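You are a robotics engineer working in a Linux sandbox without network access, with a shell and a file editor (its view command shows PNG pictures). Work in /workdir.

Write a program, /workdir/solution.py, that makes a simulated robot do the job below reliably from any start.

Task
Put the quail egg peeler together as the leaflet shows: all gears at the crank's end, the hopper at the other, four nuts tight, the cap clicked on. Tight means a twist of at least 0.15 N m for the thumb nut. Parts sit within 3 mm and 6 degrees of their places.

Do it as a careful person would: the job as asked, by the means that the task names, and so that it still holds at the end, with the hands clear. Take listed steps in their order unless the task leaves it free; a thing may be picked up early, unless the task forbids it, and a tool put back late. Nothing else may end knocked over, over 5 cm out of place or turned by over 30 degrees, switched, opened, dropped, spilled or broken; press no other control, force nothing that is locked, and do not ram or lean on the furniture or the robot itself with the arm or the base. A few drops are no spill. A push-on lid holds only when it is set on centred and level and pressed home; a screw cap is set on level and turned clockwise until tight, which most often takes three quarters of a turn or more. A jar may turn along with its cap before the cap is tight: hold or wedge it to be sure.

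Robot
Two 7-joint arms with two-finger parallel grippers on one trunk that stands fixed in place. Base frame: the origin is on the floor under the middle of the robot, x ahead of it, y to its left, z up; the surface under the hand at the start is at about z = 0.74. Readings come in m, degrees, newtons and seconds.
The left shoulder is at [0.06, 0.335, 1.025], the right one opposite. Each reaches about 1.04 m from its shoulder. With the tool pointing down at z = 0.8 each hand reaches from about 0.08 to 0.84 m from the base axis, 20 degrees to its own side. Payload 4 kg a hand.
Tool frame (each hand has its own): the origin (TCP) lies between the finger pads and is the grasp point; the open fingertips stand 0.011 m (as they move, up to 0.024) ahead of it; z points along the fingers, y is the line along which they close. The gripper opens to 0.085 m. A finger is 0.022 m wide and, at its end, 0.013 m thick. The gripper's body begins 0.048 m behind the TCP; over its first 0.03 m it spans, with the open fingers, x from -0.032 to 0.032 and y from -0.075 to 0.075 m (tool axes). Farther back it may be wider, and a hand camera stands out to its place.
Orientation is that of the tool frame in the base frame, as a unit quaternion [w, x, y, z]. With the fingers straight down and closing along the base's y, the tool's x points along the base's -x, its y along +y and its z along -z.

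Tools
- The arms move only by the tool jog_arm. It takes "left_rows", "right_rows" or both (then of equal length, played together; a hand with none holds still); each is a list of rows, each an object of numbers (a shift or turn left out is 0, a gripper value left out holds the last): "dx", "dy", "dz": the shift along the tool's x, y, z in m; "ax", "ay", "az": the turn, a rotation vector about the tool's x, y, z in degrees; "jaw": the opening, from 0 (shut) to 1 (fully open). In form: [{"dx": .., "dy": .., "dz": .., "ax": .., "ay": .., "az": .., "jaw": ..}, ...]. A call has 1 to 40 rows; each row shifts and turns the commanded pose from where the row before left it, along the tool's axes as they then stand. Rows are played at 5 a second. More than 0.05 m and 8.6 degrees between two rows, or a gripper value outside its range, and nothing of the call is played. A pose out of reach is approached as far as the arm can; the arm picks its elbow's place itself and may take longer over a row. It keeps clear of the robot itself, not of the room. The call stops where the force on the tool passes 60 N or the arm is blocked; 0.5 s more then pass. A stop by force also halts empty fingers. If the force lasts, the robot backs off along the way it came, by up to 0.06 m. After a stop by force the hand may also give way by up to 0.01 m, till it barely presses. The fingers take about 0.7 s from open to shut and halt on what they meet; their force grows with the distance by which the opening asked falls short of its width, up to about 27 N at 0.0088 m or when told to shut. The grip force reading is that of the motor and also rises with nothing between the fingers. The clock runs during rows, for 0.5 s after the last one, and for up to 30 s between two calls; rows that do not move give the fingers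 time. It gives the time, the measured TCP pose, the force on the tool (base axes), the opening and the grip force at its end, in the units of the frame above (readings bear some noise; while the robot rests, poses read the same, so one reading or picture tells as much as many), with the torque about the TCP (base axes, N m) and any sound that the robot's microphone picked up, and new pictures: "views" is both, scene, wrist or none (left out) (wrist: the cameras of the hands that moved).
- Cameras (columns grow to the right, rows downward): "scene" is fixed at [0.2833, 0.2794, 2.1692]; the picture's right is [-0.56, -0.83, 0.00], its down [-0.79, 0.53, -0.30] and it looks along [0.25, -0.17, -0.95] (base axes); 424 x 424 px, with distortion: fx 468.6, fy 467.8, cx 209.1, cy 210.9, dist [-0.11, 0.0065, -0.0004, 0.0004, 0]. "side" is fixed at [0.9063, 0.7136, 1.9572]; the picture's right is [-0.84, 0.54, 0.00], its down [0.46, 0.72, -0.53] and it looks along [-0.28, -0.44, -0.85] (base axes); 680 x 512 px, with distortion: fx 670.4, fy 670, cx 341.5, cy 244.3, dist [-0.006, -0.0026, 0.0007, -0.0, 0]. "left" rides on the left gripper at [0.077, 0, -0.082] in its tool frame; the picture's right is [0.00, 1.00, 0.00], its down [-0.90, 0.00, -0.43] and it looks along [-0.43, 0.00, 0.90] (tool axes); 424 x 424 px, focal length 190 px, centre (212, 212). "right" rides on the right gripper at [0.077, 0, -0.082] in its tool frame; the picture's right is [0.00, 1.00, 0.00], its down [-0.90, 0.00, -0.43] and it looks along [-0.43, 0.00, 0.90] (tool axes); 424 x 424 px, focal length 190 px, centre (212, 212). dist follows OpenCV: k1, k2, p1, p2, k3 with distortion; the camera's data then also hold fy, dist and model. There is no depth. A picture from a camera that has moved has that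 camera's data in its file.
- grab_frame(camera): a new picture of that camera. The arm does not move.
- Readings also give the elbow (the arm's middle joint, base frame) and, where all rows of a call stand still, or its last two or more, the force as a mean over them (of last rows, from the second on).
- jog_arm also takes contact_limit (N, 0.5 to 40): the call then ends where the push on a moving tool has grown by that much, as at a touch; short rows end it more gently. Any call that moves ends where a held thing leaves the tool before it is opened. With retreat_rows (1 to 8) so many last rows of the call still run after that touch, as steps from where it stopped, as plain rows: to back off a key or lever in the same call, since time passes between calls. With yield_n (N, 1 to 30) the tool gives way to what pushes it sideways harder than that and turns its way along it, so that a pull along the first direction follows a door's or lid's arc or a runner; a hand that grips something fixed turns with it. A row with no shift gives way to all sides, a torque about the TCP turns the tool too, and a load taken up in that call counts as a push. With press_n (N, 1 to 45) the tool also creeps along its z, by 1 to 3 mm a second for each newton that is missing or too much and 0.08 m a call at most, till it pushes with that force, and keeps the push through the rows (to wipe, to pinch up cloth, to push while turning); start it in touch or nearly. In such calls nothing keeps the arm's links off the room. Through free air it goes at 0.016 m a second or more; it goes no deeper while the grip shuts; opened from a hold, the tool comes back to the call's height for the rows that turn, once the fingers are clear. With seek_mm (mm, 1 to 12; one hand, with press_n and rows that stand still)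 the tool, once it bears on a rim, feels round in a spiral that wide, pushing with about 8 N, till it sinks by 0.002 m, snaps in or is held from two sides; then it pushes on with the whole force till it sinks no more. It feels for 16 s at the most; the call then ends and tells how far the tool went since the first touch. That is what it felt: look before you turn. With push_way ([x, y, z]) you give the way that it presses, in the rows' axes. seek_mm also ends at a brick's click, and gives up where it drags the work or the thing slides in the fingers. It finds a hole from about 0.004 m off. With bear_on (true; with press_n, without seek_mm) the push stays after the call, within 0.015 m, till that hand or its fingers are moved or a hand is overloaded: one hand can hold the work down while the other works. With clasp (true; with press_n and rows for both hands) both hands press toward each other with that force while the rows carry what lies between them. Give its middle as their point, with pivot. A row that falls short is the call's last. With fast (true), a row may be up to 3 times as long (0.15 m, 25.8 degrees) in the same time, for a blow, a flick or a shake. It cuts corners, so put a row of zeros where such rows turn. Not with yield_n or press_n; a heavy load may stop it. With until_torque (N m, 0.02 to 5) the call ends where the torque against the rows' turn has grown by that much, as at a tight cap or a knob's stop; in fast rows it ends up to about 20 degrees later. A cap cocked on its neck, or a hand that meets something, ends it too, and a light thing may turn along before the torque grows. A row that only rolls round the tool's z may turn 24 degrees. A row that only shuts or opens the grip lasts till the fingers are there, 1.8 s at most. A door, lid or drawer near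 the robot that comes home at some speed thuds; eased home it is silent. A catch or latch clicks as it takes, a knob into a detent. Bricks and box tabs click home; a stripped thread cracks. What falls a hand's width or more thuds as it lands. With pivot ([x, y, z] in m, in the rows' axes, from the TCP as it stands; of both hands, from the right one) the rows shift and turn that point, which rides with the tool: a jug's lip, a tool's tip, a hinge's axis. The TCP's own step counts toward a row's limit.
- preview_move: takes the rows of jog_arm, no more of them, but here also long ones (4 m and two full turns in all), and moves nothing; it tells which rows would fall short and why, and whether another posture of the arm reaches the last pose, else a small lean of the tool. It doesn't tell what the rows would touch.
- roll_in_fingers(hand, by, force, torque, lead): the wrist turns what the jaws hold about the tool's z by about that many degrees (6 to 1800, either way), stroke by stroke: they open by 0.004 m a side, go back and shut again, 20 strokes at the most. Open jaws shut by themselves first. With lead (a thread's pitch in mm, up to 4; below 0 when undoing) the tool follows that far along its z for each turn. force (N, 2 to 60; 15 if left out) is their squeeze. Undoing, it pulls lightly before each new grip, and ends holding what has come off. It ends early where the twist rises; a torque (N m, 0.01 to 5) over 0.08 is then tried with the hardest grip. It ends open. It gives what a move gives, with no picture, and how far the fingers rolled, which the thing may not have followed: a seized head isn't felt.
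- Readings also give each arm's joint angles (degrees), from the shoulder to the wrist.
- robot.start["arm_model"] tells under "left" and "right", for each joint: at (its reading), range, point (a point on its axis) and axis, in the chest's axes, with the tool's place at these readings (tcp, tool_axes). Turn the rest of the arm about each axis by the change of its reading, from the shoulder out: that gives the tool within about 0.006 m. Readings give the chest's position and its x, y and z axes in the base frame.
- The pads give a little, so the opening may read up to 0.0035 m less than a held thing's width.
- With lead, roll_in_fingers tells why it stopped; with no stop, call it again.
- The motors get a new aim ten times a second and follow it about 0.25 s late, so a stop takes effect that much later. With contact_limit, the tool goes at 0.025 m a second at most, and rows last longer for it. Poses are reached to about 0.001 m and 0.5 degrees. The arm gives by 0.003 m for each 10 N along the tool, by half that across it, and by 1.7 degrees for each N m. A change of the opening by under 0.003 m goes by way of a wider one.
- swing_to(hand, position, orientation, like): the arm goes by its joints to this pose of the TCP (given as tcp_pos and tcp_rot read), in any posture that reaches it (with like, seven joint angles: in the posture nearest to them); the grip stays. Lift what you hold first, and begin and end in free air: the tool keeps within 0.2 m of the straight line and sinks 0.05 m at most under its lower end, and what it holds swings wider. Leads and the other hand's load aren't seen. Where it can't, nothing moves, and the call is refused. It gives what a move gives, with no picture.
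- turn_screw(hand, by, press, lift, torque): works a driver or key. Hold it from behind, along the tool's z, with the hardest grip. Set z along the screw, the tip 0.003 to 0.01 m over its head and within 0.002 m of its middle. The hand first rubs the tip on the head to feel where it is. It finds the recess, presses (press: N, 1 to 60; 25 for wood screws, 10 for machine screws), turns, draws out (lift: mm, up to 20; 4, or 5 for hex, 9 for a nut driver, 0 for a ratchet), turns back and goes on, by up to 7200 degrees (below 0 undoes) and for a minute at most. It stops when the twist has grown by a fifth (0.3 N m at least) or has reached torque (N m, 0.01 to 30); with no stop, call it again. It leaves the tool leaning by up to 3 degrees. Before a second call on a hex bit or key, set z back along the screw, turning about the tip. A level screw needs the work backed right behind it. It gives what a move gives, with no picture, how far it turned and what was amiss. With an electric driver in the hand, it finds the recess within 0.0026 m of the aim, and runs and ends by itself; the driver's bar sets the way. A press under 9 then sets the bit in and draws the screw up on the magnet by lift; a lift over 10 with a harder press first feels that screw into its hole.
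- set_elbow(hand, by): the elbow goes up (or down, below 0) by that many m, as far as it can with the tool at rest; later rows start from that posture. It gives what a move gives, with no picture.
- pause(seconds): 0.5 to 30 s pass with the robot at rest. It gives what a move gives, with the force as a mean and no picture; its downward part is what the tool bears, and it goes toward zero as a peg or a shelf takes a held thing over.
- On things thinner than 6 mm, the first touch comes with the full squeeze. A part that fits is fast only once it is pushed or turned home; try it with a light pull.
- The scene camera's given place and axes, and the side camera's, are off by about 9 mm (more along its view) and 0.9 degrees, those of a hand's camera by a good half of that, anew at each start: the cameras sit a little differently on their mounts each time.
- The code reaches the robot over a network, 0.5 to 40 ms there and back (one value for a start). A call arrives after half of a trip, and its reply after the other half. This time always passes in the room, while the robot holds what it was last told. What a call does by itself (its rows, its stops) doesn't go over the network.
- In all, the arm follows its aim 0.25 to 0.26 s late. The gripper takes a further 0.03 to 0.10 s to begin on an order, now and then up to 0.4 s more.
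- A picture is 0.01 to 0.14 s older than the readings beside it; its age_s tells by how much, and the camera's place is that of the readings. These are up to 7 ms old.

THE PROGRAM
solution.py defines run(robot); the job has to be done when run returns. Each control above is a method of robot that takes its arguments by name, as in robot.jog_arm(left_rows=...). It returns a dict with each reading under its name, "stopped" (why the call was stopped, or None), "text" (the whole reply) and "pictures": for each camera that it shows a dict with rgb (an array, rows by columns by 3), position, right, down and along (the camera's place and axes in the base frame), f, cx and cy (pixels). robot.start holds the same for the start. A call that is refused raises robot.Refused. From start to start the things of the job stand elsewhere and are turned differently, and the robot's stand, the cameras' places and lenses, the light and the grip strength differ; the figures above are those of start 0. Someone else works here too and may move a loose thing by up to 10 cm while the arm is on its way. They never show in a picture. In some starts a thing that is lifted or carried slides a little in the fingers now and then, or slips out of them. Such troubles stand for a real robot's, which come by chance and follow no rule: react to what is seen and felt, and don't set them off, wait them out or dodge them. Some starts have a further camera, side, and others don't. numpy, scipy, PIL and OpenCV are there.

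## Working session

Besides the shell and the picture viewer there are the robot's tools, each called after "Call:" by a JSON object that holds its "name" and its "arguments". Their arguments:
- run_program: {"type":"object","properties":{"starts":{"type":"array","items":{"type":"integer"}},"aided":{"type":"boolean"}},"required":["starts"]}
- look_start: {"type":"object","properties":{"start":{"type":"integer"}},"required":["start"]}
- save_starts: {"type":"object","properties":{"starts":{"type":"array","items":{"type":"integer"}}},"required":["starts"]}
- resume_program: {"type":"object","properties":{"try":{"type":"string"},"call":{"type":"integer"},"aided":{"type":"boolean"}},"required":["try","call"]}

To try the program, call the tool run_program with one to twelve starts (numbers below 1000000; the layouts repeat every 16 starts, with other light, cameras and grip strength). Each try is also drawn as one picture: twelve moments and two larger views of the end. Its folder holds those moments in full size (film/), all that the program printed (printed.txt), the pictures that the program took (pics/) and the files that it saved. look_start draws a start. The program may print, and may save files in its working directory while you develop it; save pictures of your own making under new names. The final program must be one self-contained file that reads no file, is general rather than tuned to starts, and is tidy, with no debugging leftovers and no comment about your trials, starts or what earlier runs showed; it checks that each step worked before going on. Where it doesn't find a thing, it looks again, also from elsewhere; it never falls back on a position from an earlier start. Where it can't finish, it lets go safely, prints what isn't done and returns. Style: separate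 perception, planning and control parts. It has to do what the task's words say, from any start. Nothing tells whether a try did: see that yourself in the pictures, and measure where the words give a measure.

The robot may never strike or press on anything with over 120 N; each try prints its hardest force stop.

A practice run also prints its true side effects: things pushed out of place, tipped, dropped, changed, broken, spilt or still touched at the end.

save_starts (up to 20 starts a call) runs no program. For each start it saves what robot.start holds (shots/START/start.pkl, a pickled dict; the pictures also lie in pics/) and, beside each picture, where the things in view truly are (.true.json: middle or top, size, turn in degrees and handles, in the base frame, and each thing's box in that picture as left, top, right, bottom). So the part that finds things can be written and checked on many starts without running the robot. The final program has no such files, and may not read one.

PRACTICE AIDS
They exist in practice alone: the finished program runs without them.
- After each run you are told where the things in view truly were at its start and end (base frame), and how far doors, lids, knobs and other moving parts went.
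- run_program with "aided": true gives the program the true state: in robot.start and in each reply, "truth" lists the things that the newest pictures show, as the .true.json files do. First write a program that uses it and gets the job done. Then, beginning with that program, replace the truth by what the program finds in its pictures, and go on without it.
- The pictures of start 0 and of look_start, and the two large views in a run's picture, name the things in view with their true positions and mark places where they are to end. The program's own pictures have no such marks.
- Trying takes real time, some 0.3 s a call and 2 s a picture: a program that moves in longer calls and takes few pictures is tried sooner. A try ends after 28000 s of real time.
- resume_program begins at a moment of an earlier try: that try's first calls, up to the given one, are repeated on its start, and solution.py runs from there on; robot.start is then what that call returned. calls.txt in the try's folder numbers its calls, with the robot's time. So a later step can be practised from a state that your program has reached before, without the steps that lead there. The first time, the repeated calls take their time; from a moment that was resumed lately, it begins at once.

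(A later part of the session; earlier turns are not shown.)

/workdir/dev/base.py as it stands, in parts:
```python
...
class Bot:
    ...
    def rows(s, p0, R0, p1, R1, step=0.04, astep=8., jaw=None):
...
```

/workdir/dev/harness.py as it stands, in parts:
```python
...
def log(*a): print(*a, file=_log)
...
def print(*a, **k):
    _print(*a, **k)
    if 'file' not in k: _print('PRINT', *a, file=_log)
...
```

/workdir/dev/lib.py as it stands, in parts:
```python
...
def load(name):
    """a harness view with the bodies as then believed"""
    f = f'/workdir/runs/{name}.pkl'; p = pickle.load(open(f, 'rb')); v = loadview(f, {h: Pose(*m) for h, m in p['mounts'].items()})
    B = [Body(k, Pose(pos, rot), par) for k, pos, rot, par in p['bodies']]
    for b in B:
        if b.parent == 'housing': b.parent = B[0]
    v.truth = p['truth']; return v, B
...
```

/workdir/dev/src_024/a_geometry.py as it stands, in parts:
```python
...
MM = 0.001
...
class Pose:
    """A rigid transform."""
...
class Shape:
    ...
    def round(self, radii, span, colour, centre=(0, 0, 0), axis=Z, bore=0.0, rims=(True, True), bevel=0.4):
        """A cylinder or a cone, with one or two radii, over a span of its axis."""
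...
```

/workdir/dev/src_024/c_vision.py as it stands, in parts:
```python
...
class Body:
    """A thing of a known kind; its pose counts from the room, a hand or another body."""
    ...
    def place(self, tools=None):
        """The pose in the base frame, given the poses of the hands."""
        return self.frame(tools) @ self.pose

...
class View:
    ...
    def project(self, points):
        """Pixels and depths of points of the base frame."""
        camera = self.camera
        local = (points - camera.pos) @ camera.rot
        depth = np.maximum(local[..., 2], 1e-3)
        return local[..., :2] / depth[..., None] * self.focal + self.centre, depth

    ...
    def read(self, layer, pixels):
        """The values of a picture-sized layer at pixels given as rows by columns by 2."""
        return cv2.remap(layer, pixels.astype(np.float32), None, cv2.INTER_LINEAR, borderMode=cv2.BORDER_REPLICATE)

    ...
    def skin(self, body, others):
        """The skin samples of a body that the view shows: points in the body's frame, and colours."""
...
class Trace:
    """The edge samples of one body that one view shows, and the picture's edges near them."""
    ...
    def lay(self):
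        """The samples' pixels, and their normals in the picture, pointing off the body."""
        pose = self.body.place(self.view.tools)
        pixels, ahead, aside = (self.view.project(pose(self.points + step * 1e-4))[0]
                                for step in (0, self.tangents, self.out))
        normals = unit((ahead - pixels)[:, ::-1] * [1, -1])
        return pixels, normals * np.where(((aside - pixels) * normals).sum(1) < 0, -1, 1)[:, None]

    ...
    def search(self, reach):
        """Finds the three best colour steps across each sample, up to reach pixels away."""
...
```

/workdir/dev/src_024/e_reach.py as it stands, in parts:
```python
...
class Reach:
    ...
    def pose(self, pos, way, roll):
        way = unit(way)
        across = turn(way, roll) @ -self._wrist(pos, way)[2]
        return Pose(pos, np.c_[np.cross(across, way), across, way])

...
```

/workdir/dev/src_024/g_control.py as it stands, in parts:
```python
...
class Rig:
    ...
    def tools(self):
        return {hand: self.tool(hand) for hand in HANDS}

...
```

```bash
cd /workdir && for f in runs/0*/log.txt; do grep -H -B3 "PRINT.*has left the fingers" $f | grep -E "left the tool|PRINT" | sed -E 's/runs.//; s/.log.txt//; s/ F=.*j=\[[^]]*\]//' | cut -c1-190; done; echo; grep -l "left the tool" runs/0*/log.txt | wc -l; ls -d runs/0*/ | wc -l
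```

```text
020_start49-   [382] t=1278.5 21 r [688.1, -186.7, 968.8] w=0.0 stopped in row 9 (right hand): the held thing left the tool; the commanded pose is now the measured one
020_start49:PRINT While fitting the plate: the plate has left the fingers.
020_start52:PRINT While fitting the basket: the basket has left the fingers.
020_start52-   [306] t=807.3 20 r [488.3, -276.8, 932.1] w=0.1 stopped in row 9 (right hand): the held thing left the tool; the commanded pose is now the measured one
020_start52:PRINT While fitting the nut: the nut has left the fingers.
021_start49-   [166] t=343.0 25 r [690.9, 52.6, 832.0] w=0.2 heard: thud | stopped in row 25 (right hand): the held thing left the tool; the commanded pose is now the measured one
021_start49:PRINT While fitting the plate: the plate has left the fingers.
023_start73-   [46] t=161.2 18 l [544.0, 369.8, 932.6] w=0.0 stopped in row 7 (left hand): the held thing left the tool; the commanded pose is now the measured one
023_start73:PRINT While fitting the basket: the basket has left the fingers.
023_start73:PRINT While fitting the roller: the roller has left the fingers.
023_start76-   [306] t=919.2 5 r [454.0, -360.6, 793.4] w=0.0 stopped in row 5 (right hand): the held thing left the tool; the commanded pose is now the measured one
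023_start76:PRINT While fitting the nut: the nut has left the fingers.
023_start79-   [170] t=376.3 20 r [605.8, -86.8, 933.9] w=0.0 heard: thud | stopped in row 13 (right hand): the held thing left the tool; the commanded pose is now the measured one
023_start79:PRINT While fitting the worm: the worm has left the fingers.
023_start79-   [274] t=642.6 5 l [431.9, -166.9, 806.6] w=0.1 stopped in row 5 (left hand): the held thing left the tool; the commanded pose is now the measured one
023_start79:PRINT While fitting the nut: the nut has left the fingers.
023_start79-   [297] t=701.4 5 l [456.4, -218.2, 807.8] w=0.2 stopped in row 5 (left hand): the held thing left the tool; the commanded pose is now the measured one
023_start79:PRINT While fitting the nut: the nut has left the fingers.
024_start86-   [67] t=238.1 25 l [518.8, 446.9, 933.2] w=0.0 stopped in row 7 (left hand): the held thing left the tool; the commanded pose is now the measured one
024_start86:PRINT While fitting the basket: the basket has left the fingers.
024_start90-   [130] t=571.6 21 r [615.6, -223.5, 968.5] w=0.2 stopped in row 9 (right hand): the held thing left the tool; the commanded pose is now the measured one
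024_start90:PRINT While fitting the plate: the plate has left the fingers.
024_start93-   [232] t=561.3 24 r [517.5, -374.7, 933.2] w=0.0 stopped in row 7 (right hand): the held thing left the tool; the commanded pose is now the measured one
024_start93:PRINT While fitting the nut: the nut has left the fingers.

10
65
```

```bash
cd /workdir && cat > dev/t32.py <<'E'
exec(open('dev/lib.py').read())
import re
for run in sorted(glob.glob('runs/02[034]_*')):
    run=run[5:]
    L=open(f'runs/{run}/log.txt').read()
    m=re.search(r'TASK 1 .*?picture (v\d+)',L,re.S)
    if not m: continue
    n=int(m.group(1)[1:]); B=load(f'{run}/v{n:03d}')[1]
    V=[load(f'{run}/v{k:03d}') for k in (1,2,3,4,9,10,15,16)]
    mounts=load(f'{run}/v{n:03d}')[0].mounts
    V=[v for v,_ in V]
    for v in V: v.mounts=mounts
    out=[]
    for b in B:
        if b.kind in ('nut',) and not b.held:
            S=[]
            for v in V:
                p,c=v.skin(b,B)
                if len(p)<3: continue
                px=v.project(b.place(v.tools)(p))[0]
                S.append(cv2.cvtColor(v.read(v.image,px[None])/255,cv2.COLOR_RGB2HSV)[0])
            if not S: continue
            S=np.concatenate(S)
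            out.append(f"{np.mean((S[:,1]>.4)&(S[:,0]>36)&(S[:,0]<66)):.2f}/s{np.percentile(S[:,1],[25,50,75]).round(2).tolist()} v{np.median(S[:,2]):.2f}")
    print(run[4:],' '.join(out))
E
OMP_NUM_THREADS=1 python dev/t32.py 2>&1 | sed 's/00000[0-9]*//g; s/99999[0-9]*//g' | cut -c1-200
```

```text
start49 0.41/s[0.02, 0.3, 0.56] v0.99 0.29/s[0.04, 0.27, 0.55] v0.86 0.15/s[0.05, 0.21, 0.34] v0.99 0.22/s[0.11, 0.27, 0.42] v0.99
start50 0.77/s[0.43, 0.52, 0.69] v0.99 0.41/s[0.16, 0.38, 0.57] v0.99 0.44/s[0.06, 0.39, 0.62] v0.90 0.36/s[0.02, 0.23, 0.54] v0.94
start51 0.46/s[0.15, 0.39, 0.46] v0.96 0.76/s[0.48, 0.62, 0.67] v0.86 0.14/s[0.15, 0.33, 0.38] v0.96 0.32/s[0.04, 0.07, 0.49] v0.96
start52 0.31/s[0.02, 0.27, 0.43] v0.94 0.26/s[0.1, 0.25, 0.42] v1.00 0.53/s[0.0, 0.44, 0.58] v1.00 0.48/s[0.29, 0.41, 0.56] v1.00
start55 0.62/s[0.27, 0.49, 0.69] v0.93 0.83/s[0.49, 0.63, 0.66] v0.89 0.91/s[0.56, 0.63, 0.66] v0.76 0.42/s[0.14, 0.35, 0.47] v1.00
start58 0.51/s[0.33, 0.4, 0.56] v0.92 0.76/s[0.58, 0.67, 0.71] v0.50 0.75/s[0.41, 0.63, 0.7] v0.37 0.40/s[0.12, 0.18, 0.67] v0.50
start64 0.44/s[0.04, 0.24, 0.54] v0.87 0.25/s[0.05, 0.14, 0.41] v0.88 0.34/s[0.09, 0.17, 0.5] v0.85 0.27/s[0.08, 0.29, 0.41] v0.91
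start69 0.42/s[0.18, 0.3, 0.56] v0.71 0.69/s[0.42, 0.56, 0.67] v0.84 0.51/s[0.06, 0.5, 0.62] v0.89 0.52/s[0.21, 0.46, 0.56] v0.80
start70 0.35/s[0.28, 0.34, 0.54] v0.96 0.48/s[0.18, 0.43, 0.55] v0.96 0.54/s[0.14, 0.49, 0.66] v0.91 0.00/s[0.18, 0.2, 0.23] v0.54
start72 0.43/s[0.21, 0.36, 0.49] v0.85 0.43/s[0.14, 0.31, 0.61] v0.83 0.35/s[0.09, 0.3, 0.51] v0.77 0.60/s[0.2, 0.55, 0.68] v0.85
start73 0.66/s[0.35, 0.51, 0.64] v0.90 0.75/s[0.55, 0.67, 0.71] v0.56 0.96/s[0.6, 0.65, 0.7] v0.94 0.31/s[0.2, 0.29, 0.54] v0.99
start75 0.69/s[0.53, 0.68, 0.75] v0.49 0.44/s[0.31, 0.39, 0.63] v0.93 0.89/s[0.52, 0.64, 0.71] v0.71 0.69/s[0.41, 0.56, 0.69] v0.39
start76 0.52/s[0.2, 0.44, 0.58] v0.99 0.08/s[0.01, 0.18, 0.35] v0.99 0.48/s[0.01, 0.36, 0.6] v0.76 0.43/s[0.38, 0.55, 0.65] v0.53
start77 0.82/s[0.45, 0.7, 0.75] v0.86 0.48/s[0.13, 0.39, 0.5] v0.94 0.26/s[0.14, 0.18, 0.41] v0.96 0.25/s[0.45, 0.66, 0.73] v0.50
start78 0.53/s[0.14, 0.44, 0.58] v0.95 0.68/s[0.29, 0.48, 0.55] v0.98 0.26/s[0.12, 0.26, 0.43] v0.99 0.39/s[0.1, 0.34, 0.51] v0.96
start79 0.54/s[0.4, 0.48, 0.68] v0.95 1.00/s[0.58, 0.7, 0.73] v0.83 0.81/s[0.62, 0.7, 0.73] v0.58 0.40/s[0.14, 0.3, 0.52] v0.72
start81 0.46/s[0.19, 0.44, 0.6] v0.96 0.42/s[0.16, 0.39, 0.58] v0.97 0.39/s[0.15, 0.39, 0.55] v0.98 0.32/s[0.27, 0.36, 0.52] v0.99
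start86 0.52/s[0.31, 0.49, 0.6] v0.94 0.60/s[0.34, 0.46, 0.62] v0.91 0.47/s[0.28, 0.48, 0.63] v0.90 0.51/s[0.33, 0.5, 0.7] v0.53
start90 0.08/s[0.07, 0.17, 0.29] v0.91 0.59/s[0.28, 0.5, 0.64] v0.47 0.50/s[0.25, 0.5, 0.62] v0.50
start92 0.76/s[0.42, 0.56, 0.65] v0.96 0.56/s[0.12, 0.44, 0.63] v0.62 0.48/s[0.23, 0.38, 0.58] v0.99 1.00/s[0.65, 0.67, 0.84] v0.73
start93 0.45/s[0.09, 0.26, 0.56] v0.93 0.94/s[0.55, 0.69, 0.74] v0.72 0.16/s[0.11, 0.26, 0.38] v0.94 0.56/s[0.43, 0.62, 0.7] v0.64
start95 0.80/s[0.47, 0.55, 0.65] v0.86 0.83/s[0.59, 0.66, 0.69] v0.57 0.47/s[0.06, 0.34, 0.55] v0.92 0.91/s[0.46, 0.54, 0.62] v0.90
```

```bash
cd /workdir && cat > dev/t33.py <<'E'
exec(open('dev/lib.py').read())
import re
def gold(V,b,B,inset=1.5):
    S=[]
    for v in V:
        t=Trace(v,b,B)
        if t.rim.sum()<3: continue
        px,n=t.lay(); px=(px-n*inset)[t.rim]
        S.append(cv2.cvtColor(v.read(v.image,px[None])/255,cv2.COLOR_RGB2HSV)[0])
    if not S: return -1
    S=np.concatenate(S); return np.mean((S[:,1]>.35)&(S[:,0]>35)&(S[:,0]<66))
def pose_of(line):
    m=re.search(r'\[(\S+), (\S+), (\S+)\] yaw (\S+) tilt \[(\S+), (\S+)\]',line); x,y,z,yaw,a,b=map(float,m.groups())
    return Pose(np.array([x,y,z])*MM,Rotation.from_rotvec([a,b,0],degrees=True).as_matrix())
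for run in sorted(glob.glob('runs/024_*')):
    run=run[5:]
    L=open(f'runs/{run}/log.txt').read().split('\n'); pics=[]; rows=[]
    for l in L:
        m=re.search(r'picture (v\d+)',l)
        if m: pics.append(m.group(1)); cache=None
        if l.startswith('  refine nut') and len(pics)>16 and rows is not None:
            if cache is None:
                V=[load(f'{run}/{p}') for p in pics[-3:]]; B=V[-1][1]; V=[v for v,_ in V]; cache=1
                if len({v.hand for v in V})>1 or max(np.linalg.norm(v.tools[v.hand].pos-V[0].tools[v.hand].pos) for v in V)>.3: V=V[-1:]
            b=Body('nut',pose_of(l)); O=[o for o in B if not(o.kind=='nut' and np.linalg.norm(o.place(V[0].tools).pos-b.pose.pos)<.02) and not o.held]
            rows.append((np.round(b.pose(b.shape.middle)[:2]*100).astype(int).tolist(), float(l.split()[2]), round(gold(V,b,O),2)))
    groups={}
    for p,r,g in rows:
        k=next((k for k in groups if abs(k[0]-p[0])+abs(k[1]-p[1])<3),tuple(p)); groups.setdefault(k,[]).append((r,g))
    print(run)
    for k,v in groups.items(): v=np.array(v); print('  ',k,len(v),'rating',v[:,0].max(),'gold',v[:,1].min(),round(np.median(v[:,1]),2),v[:,1].max())
E
OMP_NUM_THREADS=1 python dev/t33.py 2>&1 | cut -c1-200
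```

```text
024_start81
   (43, -26) 1 rating 0.9 gold 0.39 0.39 0.39
   (41, -31) 1 rating 0.87 gold 1.0 1.0 1.0
   (43, -22) 1 rating 0.87 gold 0.48 0.48 0.48
   (45, -43) 8 rating 0.92 gold 0.69 0.93 0.99
   (69, -54) 1 rating 0.63 gold 0.0 0.0 0.0
024_start86
   (41, -4) 5 rating 0.88 gold 0.56 0.75 0.77
   (48, 36) 1 rating 0.43 gold 0.18 0.18 0.18
   (42, -9) 1 rating 0.89 gold 0.61 0.61 0.61
   (60, -12) 4 rating 0.88 gold 0.66 0.83 0.85
   (76, -37) 1 rating 0.57 gold 0.0 0.0 0.0
   (56, 11) 1 rating 0.71 gold 0.69 0.69 0.69
   (44, -17) 1 rating 0.85 gold 0.63 0.63 0.63
   (42, -21) 1 rating 0.9 gold 0.68 0.68 0.68
024_start90
   (39, -40) 19 rating 0.88 gold 0.47 0.9 1.0
   (35, -21) 49 rating 0.89 gold 0.2 0.69 1.0
   (35, -27) 24 rating 0.86 gold 0.23 0.5 0.57
   (35, -14) 44 rating 0.86 gold 0.36 0.6 0.84
   (45, 24) 9 rating 0.56 gold 0.0 0.0 0.0
   (44, 42) 2 rating 0.57 gold 1.0 1.0 1.0
   (50, 45) 1 rating 0.64 gold 1.0 1.0 1.0
   (52, 43) 1 rating 0.56 gold 1.0 1.0 1.0
   (52, 31) 1 rating 0.48 gold 1.0 1.0 1.0
   (45, 33) 1 rating 0.55 gold 1.0 1.0 1.0
   (43, 1) 1 rating 0.55 gold 0.75 0.75 0.75
   (39, 10) 3 rating 0.81 gold 1.0 1.0 1.0
   (54, -24) 5 rating 0.84 gold 0.88 0.94 0.96
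   (52, 10) 1 rating 0.58 gold 1.0 1.0 1.0
024_start92
   (39, -20) 5 rating 0.88 gold 0.87 0.93 0.93
   (45, -34) 11 rating 0.82 gold 0.64 0.67 0.82
   (38, -15) 4 rating 0.89 gold 0.63 0.72 0.97
   (68, -11) 1 rating 0.77 gold 0.0 0.0 0.0
   (72, -41) 2 rating 0.44 gold 0.0 0.0 0.0
   (51, 29) 6 rating 0.62 gold 0.0 0.0 0.0
   (49, 39) 3 rating 0.65 gold 0.96 1.0 1.0
   (57, 38) 2 rating 0.63 gold 0.97 0.98 1.0
   (56, 50) 3 rating 0.69 gold 0.94 1.0 1.0
   (49, 48) 2 rating 0.63 gold 1.0 1.0 1.0
   (53, 41) 1 rating 0.56 gold 1.0 1.0 1.0
   (41, -6) 1 rating 0.89 gold 0.9 0.9 0.9
   (68, -40) 2 rating 0.56 gold 0.0 0.0 0.0
   (63, -21) 5 rating 0.86 gold 0.82 0.93 0.97
024_start93
   (49, -30) 5 rating 0.92 gold 0.81 1.0 1.0
   (52, -38) 8 rating 0.89 gold 0.58 0.68 0.74
   (58, -11) 6 rating 0.8 gold 0.56 0.86 1.0
   (48, -44) 6 rating 0.92 gold 0.82 0.87 0.95
   (49, -22) 2 rating 0.89 gold 0.64 0.65 0.66
   (80, -48) 1 rating 0.48 gold 0.0 0.0 0.0
024_start95
   (48, -40) 4 rating 0.9 gold 0.82 0.92 1.0
   (39, -12) 2 rating 0.87 gold 0.85 0.92 1.0
   (40, -23) 4 rating 0.81 gold -1.0 0.84 0.91
   (43, -17) 1 rating 0.87 gold 0.47 0.47 0.47
```

```bash
cd /workdir && grep -n -A45 "TASK 19" runs/023_start76/log.txt | grep -v -E "watch_housing|picture" | cut -c1-200 | head -40; grep -B12 "TASK 19" runs/023_start76/log.txt | cut -c1-200; grep -h "refit gear" runs/02[34]*/log.txt | grep -v "in hand" | awk '{print $3}' | sort | uniq -c | awk '{printf "%s:%s ", $2, $1}'; echo; for k in basket plate roller worm bar nut hood hopper gear crank cap; do echo -n "$k: "; grep -h -B1 "^TASK" runs/02[34]*/log.txt | grep "refit $k" | awk '{print $3}' | sort | head -5 | tr '\n' ' '; echo; done
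```

```text
663:TASK 19 tightening a nut (11,) after call 331 t=977 wall 20:02:42
664-   [332] t=978.7 4 r [403.1, 51.4, 892.9] w=33.3 F=[0.3, 0.5, 0.6] Tz=-0.01 j=[37, 37, -18, 85, 12, 60, 2] 
667-  refit nut 0.83 n=41 [-85.1, -67.8, 82.3] yaw -0.0 tilt [-0.0, -0.0] moved [-0.1, 0.2, -7.5] [-0.0, -0.0, -0.0] true-fit [13.2, 136.0, 3.5] yaw 160.0 tilt 0 0.1s
668-   [334] t=982.1 13 r [403.1, 49.7, 847.1] w=33.3 F=[-0.3, -0.5, -0.2] Tz=0.03 j=[38, 40, -17, 89, 14, 53, 0] 
669-  feel: False off [0.4, 0.7, -1.4] 
670-   [335] t=983.7 5 r [403.3, 49.3, 848.2] w=33.3 F=[0.5, -0.5, 0.1] Tz=0.01 j=[17, 53, -58, 88, 49, 66, 33] 
671-   [336] t=1006.4 roll_in_fingers r [403.2, 49.3, 848.3] w=36.1 F=[-0.3, -0.1, 0.1] Tz=-0.02 j=[55, 39, 12, 89, -10, 53, -101] fingers rolled: 360.0 | strokes: 3
672-   [337] t=1009.5 9 r [404.0, 49.4, 847.7] w=36.1 F=[-0.2, 0.2, -0.7] Tz=0.02 j=[16, 54, -60, 88, 50, 67, 14] 
673-   [338] t=1031.9 roll_in_fingers r [403.5, 49.6, 848.2] w=35.1 F=[-0.2, -0.7, 0.1] Tz=-0.02 j=[58, 39, 18, 90, -14, 53, -116] fingers rolled: 360.0 | strokes: 3
674-   [339] t=1035.3 10 r [402.6, 49.5, 847.2] w=35.1 F=[-0.3, -0.2, -0.3] Tz=0.01 j=[16, 55, -62, 88, 51, 68, 9] 
675-   [340] t=1058.0 roll_in_fingers r [402.2, 49.1, 848.0] w=35.1 F=[-0.4, -0.2, 0.5] Tz=0.03 j=[60, 40, 21, 90, -17, 53, -118] fingers rolled: 360.0 | strokes: 3
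676-PRINT While tightening a nut: the nut does not come tight.
677-   [341] t=1061.3 10 r [403.6, 49.1, 848.0] w=35.1 F=[0.1, -0.8, -0.2] Tz=-0.01 j=[16, 54, -60, 88, 50, 67, 8] 
678-   [342] t=1084.4 roll_in_fingers r [402.9, 49.6, 848.4] w=35.1 F=[1.4, -0.2, -0.8] Tz=0.01 j=[63, 40, 25, 90, -20, 55, -118] fingers rolled: 360.0 | strokes: 3
679-   [343] t=1087.8 10 r [402.2, 48.4, 847.7] w=35.1 F=[-1.0, 0.1, -1.2] Tz=-0.01 j=[16, 55, -61, 88, 50, 67, 5] 
680-   [344] t=1111.0 roll_in_fingers r [403.0, 48.8, 848.4] w=35.1 F=[0.1, 0.0, 0.3] Tz=0.03 j=[64, 41, 28, 90, -22, 54, -118] fingers rolled: 360.0 | strokes: 3
681-   [345] t=1114.4 10 r [403.0, 48.5, 848.2] w=35.1 F=[-1.2, 0.0, 0.1] Tz=0.02 j=[16, 55, -62, 88, 52, 68, 2] 
682-   [346] t=1137.2 roll_in_fingers r [403.0, 49.7, 848.0] w=35.1 F=[-0.2, -0.3, -0.5] Tz=0.01 j=[60, 40, 21, 90, -17, 54, -124] fingers rolled: 360.0 | strokes: 3
683-PRINT While tightening a nut: the nut does not come tight.
684-   [347] t=1140.7 10 r [402.9, 48.4, 848.7] w=35.1 F=[0.1, 0.3, 0.3] Tz=-0.01 j=[16, 54, -60, 88, 50, 68, 7] 
685-   [348] t=1163.8 roll_in_fingers r [403.3, 48.9, 848.7] w=35.1 F=[-0.4, -0.2, -0.7] Tz=-0.01 j=[63, 40, 25, 90, -20, 54, -118] fingers rolled: 360.0 | strokes: 3
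686-   [349] t=1167.2 10 r [402.1, 49.8, 848.6] w=35.1 F=[-0.4, -1.2, 0.1] Tz=0.02 j=[16, 55, -61, 88, 50, 68, 5] 
687-   [350] t=1190.4 roll_in_fingers r [403.0, 48.8, 849.2] w=35.1 F=[-0.2, -0.5, 0.2] Tz=-0.01 j=[65, 41, 28, 90, -22, 55, -118] fingers rolled: 360.0 | strokes: 3
688-   [351] t=1193.8 10 r [402.4, 48.7, 848.5] w=35.1 F=[0.0, 0.6, 0.1] Tz=-0.01 j=[16, 56, -62, 88, 51, 69, 3] 
689-   [352] t=1216.5 roll_in_fingers r [403.4, 48.3, 848.4] w=35.1 F=[-0.4, -0.3, 0.3] Tz=-0.02 j=[61, 40, 22, 90, -17, 53, -124] fingers rolled: 360.0 | strokes: 3
690-PRINT While tightening a nut: the nut does not come tight.
691-   [353] t=1220.0 10 r [403.8, 49.4, 849.3] w=35.1 F=[0.4, 0.9, -0.1] Tz=0.02 j=[16, 55, -60, 88, 50, 68, 8] 
692-   [354] t=1242.8 roll_in_fingers r [403.7, 50.4, 848.8] w=35.1 F=[0.6, -0.1, 0.0] Tz=0.02 j=[63, 40, 26, 90, -20, 54, -118] fingers rolled: 360.0 | strokes: 3
693-   [355] t=1246.2 10 r [403.1, 48.0, 848.6] w=35.1 F=[-0.1, -0.2, 0.0] Tz=0.01 j=[16, 54, -60, 88, 50, 68, 5] 
694-   [356] t=1268.3 roll_in_fingers r [402.8, 48.4, 848.7] w=35.1 F=[-0.2, -0.2, 0.9] Tz=0.0 j=[60, 40, 21, 90, -16, 53, -124] fingers rolled: 360.0 | strokes: 3
695-   [357] t=1271.7 10 r [402.6, 49.0, 848.4] w=35.1 F=[0.2, -1.0, -0.9] Tz=0.0 j=[16, 55, -61, 88, 51, 68, 8] 
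696-   [358] t=1294.7 roll_in_fingers r [402.5, 48.2, 848.7] w=35.1 F=[0.5, 0.2, 0.2] Tz=-0.02 j=[62, 40, 23, 90, -18, 54, -118] fingers rolled: 360.0 | strokes: 3
697-PRINT While tightening a nut: the nut does not come tight.
698-   [359] t=1298.1 10 r [403.6, 47.8, 849.6] w=35.1 F=[0.0, 0.0, 0.0] Tz=-0.03 j=[15, 56, -64, 88, 53, 70, 5] 
699-   [360] t=1321.3 roll_in_fingers r [403.8, 48.4, 849.7] w=35.1 F=[-0.8, -0.8, 0.3] Tz=-0.04 j=[64, 40, 26, 90, -21, 55, -118] fingers rolled: 360.0 | strokes: 3
700-   [361] t=1324.7 10 r [403.2, 49.9, 848.4] w=35.1 F=[0.5, 0.8, -0.3] Tz=-0.01 j=[17, 54, -58, 88, 48, 66, 5] 
701-   [362] t=1347.1 roll_in_fingers r [403.3, 48.7, 849.7] w=35.1 F=[0.0, 0.1, 0.4] Tz=-0.01 j=[60, 40, 21, 90, -17, 54, -123] fingers rolled: 360.0 | strokes: 3
702-   [363] t=1350.5 10 r [403.1, 48.4, 848.3] w=35.1 F=[0.7, 0.1, 1.5] Tz=-0.03 j=[16, 55, -61, 88, 51, 68, 7] 
703-   [364] t=1373.7 roll_in_fingers r [403.0, 48.3, 848.1] w=35.1 F=[-0.5, 0.4, 0.5] Tz=0.04 j=[64, 41, 26, 90, -20, 55, -118] fingers rolled: 360.0 | strokes: 3
704-PRINT While tightening a nut: the nut does not come tight.
  watch_housing True [  0.79 433.6 ] [493.0, 109.2, 739.0] yaw -5.0 tilt [-0.1, 0.1] true-fit [0.9, 0.1, 1.0] yaw -5.0 tilt 0 0s
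   [324] t=960.6 2 r [402.7, 48.7, 876.5] w=23.1 F=[0.5, 0.6, -0.3] Tz=-0.01 j=[34, 37, -21, 89, 14, 54, 10] 
   [325] t=961.5 2 r [403.7, 47.8, 873.9] w=23.1 F=[0.7, -0.4, -0.9] Tz=-0.03 j=[34, 38, -21, 90, 14, 53, 10] 
   [326] t=962.5 2 r [402.8, 48.8, 870.3] w=23.1 F=[0.0, -0.8, -0.7] Tz=0.0 j=[34, 38, -21, 90, 14, 52, 10] 
   [327] t=964.5 10 r [402.8, 47.1, 863.2] w=23.1 F=[1.0, 1.8, 1.1] Tz=0.0 j=[34, 38, -21, 91, 15, 51, 10] stopped in row 7 (right hand): the force on the tool changed by as much as was asked; the com
  feel: True off [-0.2, -1.0, 6.4] [-85.0, -68.8, 93.4] yaw -90.0 tilt [0.5, -0.2]
   [328] t=974.2 2 r [403.1, 49.7, 848.5] w=23.1 F=[0.7, 1.2, 0.0] Tz=0.01 j=[35, 40, -20, 91, 15, 50, 9] the right tool went since the first touch: [0.0, 0.002, -0.0016] | stopped in row 2 (right han
   [329] t=975.1 1 r [403.0, 49.6, 848.4] w=31.1 F=[-0.2, -0.7, -0.2] Tz=-0.02 j=[35, 40, -20, 91, 15, 50, 9] 
   [330] t=977.1 7 r [401.2, 48.4, 918.6] w=31.1 F=[0.0, 0.6, 0.0] Tz=0.01 j=[34, 34, -21, 86, 13, 60, 11] 
   [331] picture v083 lag 0.8
  watch_housing True [  0.82 269.2 ] [493.2, 109.5, 739.0] yaw -5.0 tilt [-0.1, 0.1] true-fit [0.7, -0.2, 1.1] yaw -5.0 tilt 0 0s
  refit nut 0.71 n=40 [-85.0, -65.6, 89.8] yaw -90.0 tilt [-0.0, 0.0] moved [-0.2, 1.1, -0.2] [-0.0, 0.0, 0.0] true-fit [13.0, 133.3, -4.0] yaw 160.0 tilt 0 0.1s
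TASK 19 tightening a nut (11,) after call 331 t=977 wall 20:02:42
0.40:1 0.44:1 0.45:1 0.46:1 0.47:1 0.50:1 0.52:1 0.53:1 0.55:1 0.57:1 0.60:1 0.63:2 0.66:2 0.67:5 0.68:5 0.69:2 0.70:8 0.71:3 0.72:6 0.73:2 0.74:5 0.75:2 0.76:3 0.77:2 0.78:2 0.79:7 0.81:2 0.83:1 0.84:1 
basket: 0.77 0.78 0.79 0.81 0.81 
plate: 0.66 0.66 0.72 0.72 0.73 
roller: 0.74 0.74 0.76 0.77 0.77 
worm: 0.71 0.72 0.72 0.73 0.73 
bar: 0.78 0.79 0.79 0.79 0.79 
nut: 0.55 0.61 0.67 0.69 0.71 
hood: 0.76 0.77 0.78 0.79 0.79 
hopper: 0.64 0.65 0.69 0.72 0.73 
gear: 0.55 0.57 0.60 0.63 0.66 
crank: 0.73 0.74 0.74 0.74 0.75 
cap: 0.69 0.71 0.76 0.80 0.81 
```

```bash
cd /workdir && for f in runs/02[034]*/log.txt; do awk '/^TASK/{ if (on && last) print last; on=($3=="fitting" && $5=="nut"); last=""} on && /feel:.*yaw/{last=$0} on && /went since/{last=last " SEEK"}' $f; done | sed -E 's/.*feel: (True|False) off \[[^,]*, [^,]*, ([^]]*)\] \[[^,]*, [^,]*, ([^]]*)\].*tilt [^]]*\]/\1 \2 \3/' | sort -k2 -n | awk '{printf "%s; ", $0}'
```

```text
True 2.2 89.2; True 2.4 89.3; True 2.6 89.6; True 2.6 89.6; True 2.7 89.7; True 2.7 89.7; True 2.8 89.8; True 2.8 89.8; True 2.8 89.8; False 2.9 89.9; True 2.9 89.9; True 2.9 89.9; False 3.0 89.9; False 3.0 90.0; True 3.0 90.0; True 3.0 90.0; True 3.0 90.0; True 3.0 90.0; True 3.0 90.0; True 3.0 90.0; False 3.1 90.1; True 3.1 90.1; True 3.1 90.1; True 3.1 90.1; True 3.1 90.1; True 3.1 90.1; True 3.1 90.1; True 3.2 90.2; True 3.2 90.2; True 3.2 90.2; True 3.2 90.2; True 3.2 90.2; True 3.3 90.3; True 3.3 90.3; True 3.3 90.3; True 3.3 90.3; True 3.3 90.3; True 3.4 90.3; True 3.4 90.4; True 3.4 90.4; True 3.4 90.4; True 3.4 90.4; True 3.4 90.4; True 3.4 90.4; True 3.5 90.5; True 3.5 90.5; True 3.6 90.6; True 3.6 90.6; True 3.6 90.6; True 3.7 90.7; True 3.7 90.7; True 3.8 90.7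; True 3.9 90.9; True 4.0 91.0; False 4.1 91.1; True 4.1 91.1; True 4.3 91.3; True 4.3 91.3; True 4.8 91.8; True 6.4 93.4 SEEK; True 6.7 93.7 SEEK; True 8.9 95.9 SEEK; True 8.9 95.9 SEEK; True 9.1 96.1 SEEK; True 9.2 96.2 SEEK; True 9.2 96.2 SEEK; True 9.3 96.3 SEEK; True 9.3 96.3 SEEK; True 9.4 96.4 SEEK; True 9.5 96.5 SEEK; True 9.7 96.7 SEEK; True 9.7 96.7 SEEK; True 10.1 97.0 SEEK; True 10.8 97.8 SEEK; True 10.8 97.8 SEEK; True 12.3 99.3 SEEK; 
```

```bash
cd /workdir && grep -h "^PRINT" runs/01[5-9]*/log.txt runs/02*/log.txt | sed -E 's/\(.*//' | sort | uniq -c | sort -rn; grep -l "has not gone down" runs/*/log.txt
```

```text
     20 PRINT The peeler is put together.
     14 PRINT While fitting the basket: there is no way to take the basket to its place.
     12 PRINT While fitting the hood: the housing is not where it was.
     10 PRINT While tightening a nut: the nut does not come tight.
     10 PRINT While fitting the roller: there is no way to take the roller to its place.
      9 PRINT While fitting the plate: the plate is not where it was.
      9 PRINT While fitting the nut: the fingers did not close on the nut as planned.
      9 PRINT While fitting the cap: there is no place to put the cap down.
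      9 PRINT While finding the parts: the pictures of the housing do not agree.
      8 PRINT While fitting the nut: there is no way to take the nut to its place.
      8 PRINT While fitting the nut: swing_to was refused: it found no way there; nothing moved.
      8 PRINT While fitting the cap: the cap does not sit in its place.
      8 PRINT While fitting the bar: there is no place to put the bar down.
      8 PRINT The nut is not seen in its place.
      7 PRINT While fitting the nut: the nut is not where it was.
      7 PRINT While fitting the bar: there is no way to take the bar to its place.
      6 PRINT While tightening a nut: no hand reaches the nut from above.
      6 PRINT While fitting the crank: the housing is not where it was.
      5 PRINT While running a nut down: the nut has not gone down.
      5 PRINT While fitting the nut: the nut has left the fingers.
      4 PRINT While fitting the plate: no plate is seen.
      3 PRINT While fitting the plate: the plate has left the fingers.
      3 PRINT While fitting the hood: the hood does not sit in its place.
      3 PRINT While fitting the basket: the basket has left the fingers.
      2 PRINT While tightening a nut: the nut has not gone down.
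      2 PRINT While fitting the nut: the fingers met something before they were round the nut.
      2 PRINT While fitting the gear: the fingers did not close on the gear as planned.
      2 PRINT While fitting the cap: the cap is not where it was.
      2 PRINT Not done: fitting the plate, fitting the roller, fitting the worm, fitting the bar, fitting the nut, running a nut down, tightening a nut, fitting the hood, fitting the hopper, fitting the gear, fitting the crank, fitting the cap, checking the peeler
      2 PRINT Not done: fitting the nut, tightening a nut, fitting the hood, fitting the hopper, fitting the gear, fitting the crank, fitting the cap, checking the peeler
      2 PRINT Not done: fitting the hood, fitting the hopper, fitting the gear, fitting the crank, fitting the cap, checking the peeler
      2 PRINT Not done: fitting the cap, checking the peeler
      2 PRINT Not done: fitting the basket, fitting the plate, fitting the roller, fitting the worm, fitting the bar, fitting the nut, running a nut down, tightening a nut, fitting the hood, fitting the hopper, fitting the gear, fitting the crank, fitting the cap, checking the peeler
      2 PRINT Not done: fitting the bar, fitting the nut, running a nut down, tightening a nut, fitting the hood, fitting the hopper, fitting the gear, fitting the crank, fitting the cap, checking the peeler
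      1 PRINT While tightening a nut: the nut is not seen on its stud.
      1 PRINT While fitting the worm: the worm has left the fingers.
      1 PRINT While fitting the roller: the roller has left the fingers.
      1 PRINT While fitting the plate: there is no way to take the plate to its place.
      1 PRINT While fitting the plate: the plate does not sit in its place.
      1 PRINT While fitting the plate: the plate does not go into its place.
      1 PRINT While fitting the plate: the plate cannot be fitted as it lies in the fingers.
      1 PRINT While fitting the hood: the hood does not go into its place.
      1 PRINT While fitting the gear: the gear is not where it was.
      1 PRINT While fitting the gear: the gear does not sit in its place.
      1 PRINT While fitting the cap: the fingers met something before they were round the cap.
      1 PRINT While fitting the cap: the fingers did not close on the cap as planned.
      1 PRINT While fitting the bar: the bar is not where it was.
      1 PRINT While clearing the hands: there is no place to put the cap down.
      1 PRINT While clearing the hands: there is no place to put the bar down.
      1 PRINT Not done: tightening a nut, fitting the nut, running a nut down, fitting the hood, fitting the hopper, fitting the gear, fitting the crank, fitting the cap, checking the peeler
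      1 PRINT Not done: tightening a nut, fitting the hood, fitting the hopper, fitting the gear, fitting the crank, fitting the cap, checking the peeler
      1 PRINT Not done: fitting the roller, fitting the worm, fitting the bar, fitting the nut, running a nut down, tightening a nut, fitting the hood, fitting the hopper, fitting the gear, fitting the crank, fitting the cap, checking the peeler
      1 PRINT Not done: fitting the nut, running a nut down, tightening a nut, fitting the hood, fitting the hopper, fitting the gear, fitting the crank, fitting the cap, checking the peeler
      1 PRINT Not done: fitting the crank, fitting the cap, checking the peeler
      1 PRINT Not done: finding the parts, bringing the housing within reach, fitting the basket, fitting the plate, fitting the roller, fitting the worm, fitting the bar, fitting the nut, running a nut down, tightening a nut, fitting the hood, fitting the hopper, fitting the gear, fitting the crank, fitting the cap, checking the peeler
runs/018_start22/log.txt
runs/018_start24/log.txt
runs/018_start29/log.txt
```

```bash
cd /workdir && for r in 22 24 29; do echo == $r; grep -E "^TASK (1[0-9]|2[01])|has not gone|refit nut.*\[-?8[45]|not seen on" runs/018_start$r/log.txt | cut -c1-130 | grep -B4 -A2 "has not gone" | head -24; done
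```

```text
== 22
  refit nut 0.81 n=41 [-85.1, 68.3, 90.0] yaw 180.0 tilt [0.0, 0.0] moved [0.2, -0.1, -0.0] [0.0, 0.0, -0.0] true-fit [0.4, -0.2, 
TASK 17 running a nut down (10,) after call 268 t=780 wall 16:27:44
  refit nut 0.82 n=41 [-85.1, 68.0, 90.5] yaw -0.0 tilt [0.0, -0.0] moved [-0.1, 0.0, 0.6] [0.0, -0.0, -0.0] true-fit [0.7, -0.1, 
  refit nut 0.80 n=40 [-85.0, 68.0, 89.8] yaw 0.0 tilt [0.0, -0.0] moved [-0.0, 0.0, -0.3] [0.0, -0.0, 0.0] true-fit [0.6, -1.1, 0
PRINT While running a nut down: the nut has not gone down.
  refit nut 0.85 n=41 [-85.0, 68.0, 85.6] yaw 0.0 tilt [0.0, -0.0] moved [-0.0, -0.0, 0.1] [0.0, -0.0, 0.0] true-fit [-0.2, -0.1, 
TASK 18 fitting the nut (11,) after call 282 t=854 wall 16:29:31
== 24
  refit nut 0.82 n=40 [84.9, -68.0, 89.9] yaw -105.0 tilt [0.0, -0.0] moved [-0.9, -0.9, -0.1] [0.0, -0.0, 0.0] true-fit [0.7, 0.4
TASK 13 tightening a nut (9,) after call 249 t=540 wall 16:21:56
  refit nut 0.85 n=41 [85.0, -68.0, 89.8] yaw -0.0 tilt [0.0, 0.0] moved [-0.0, -0.0, -0.1] [0.0, -0.0, -0.0] true-fit [0.0, 1.9, 
  refit nut 0.88 n=41 [85.0, -68.1, 89.6] yaw -0.0 tilt [-0.0, -0.0] moved [-0.0, -0.1, 0.1] [-0.0, -0.0, -0.0] true-fit [-0.5, 2.
PRINT While tightening a nut: the nut has not gone down.
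  refit nut 0.88 n=41 [85.1, -68.0, 86.8] yaw -0.0 tilt [-0.0, 0.0] moved [0.1, -0.0, 0.8] [-0.0, 0.0, -0.0] true-fit [-0.5, 1.7, 
PRINT While tightening a nut: the nut has not gone down.
  refit nut 0.87 n=40 [84.9, -67.9, 86.7] yaw 0.0 tilt [-0.0, -0.0] moved [-0.1, 0.1, -0.1] [-0.0, -0.0, 0.0] true-fit [-0.6, 1.8,
  refit nut 0.85 n=41 [85.0, -68.0, 84.6] yaw 0.0 tilt [-0.0, 0.0] moved [-0.0, -0.0, 0.6] [-0.0, 0.0, 0.0] true-fit [-0.3, 1.6, 0
== 29
  refit nut 0.91 n=77 [-85.2, 68.4, 90.1] yaw 30.0 tilt [-0.0, 0.0] moved [0.1, 0.1, -0.1] [0.0, 0.0, -0.0] true-fit [0.2, 0.6, 0.
TASK 17 running a nut down (10,) after call 331 t=847 wall 16:28:55
  refit nut 0.77 n=40 [-85.1, 68.0, 90.0] yaw 0.0 tilt [0.0, -0.0] moved [-0.1, -0.0, -0.0] [0.0, -0.0, 0.0] true-fit [0.2, 0.7, 0
  refit nut 0.84 n=40 [-84.9, 68.0, 89.7] yaw -0.0 tilt [-0.0, 0.0] moved [0.1, 0.0, 0.1] [-0.0, 0.0, -0.0] true-fit [0.1, 0.4, -0
PRINT While running a nut down: the nut has not gone down.
  refit nut 0.88 n=40 [-85.2, 68.1, 88.9] yaw -0.0 tilt [-0.0, -0.0] moved [-0.2, 0.1, -0.4] [-0.0, -0.0, -0.0] true-fit [0.5, 0.8
PRINT While running a nut down: the nut has not gone down.
  refit nut 0.83 n=41 [-85.1, 68.1, 88.7] yaw -0.0 tilt [-0.0, 0.0] moved [-0.1, 0.1, 0.2] [-0.0, 0.0, -0.0] true-fit [0.2, 0.7, 0
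PRINT While running a nut down: the nut has not gone down.
  refit nut 0.84 n=41 [-85.0, 68.1, 88.3] yaw -0.0 tilt [-0.0, 0.0] moved [-0.0, 0.1, -0.0] [-0.0, 0.0, -0.0] true-fit [0.1, 0.5, 
PRINT While running a nut down: the nut has not gone down.
  refit nut 0.86 n=40 [-85.0, 68.0, 85.9] yaw 0.0 tilt [-0.0, -0.0] moved [0.0, -0.0, 0.4] [-0.0, -0.0, 0.0] true-fit [0.2, 0.6, 0
TASK 18 fitting the nut (11,) after call 352 t=924 wall 16:30:41
```

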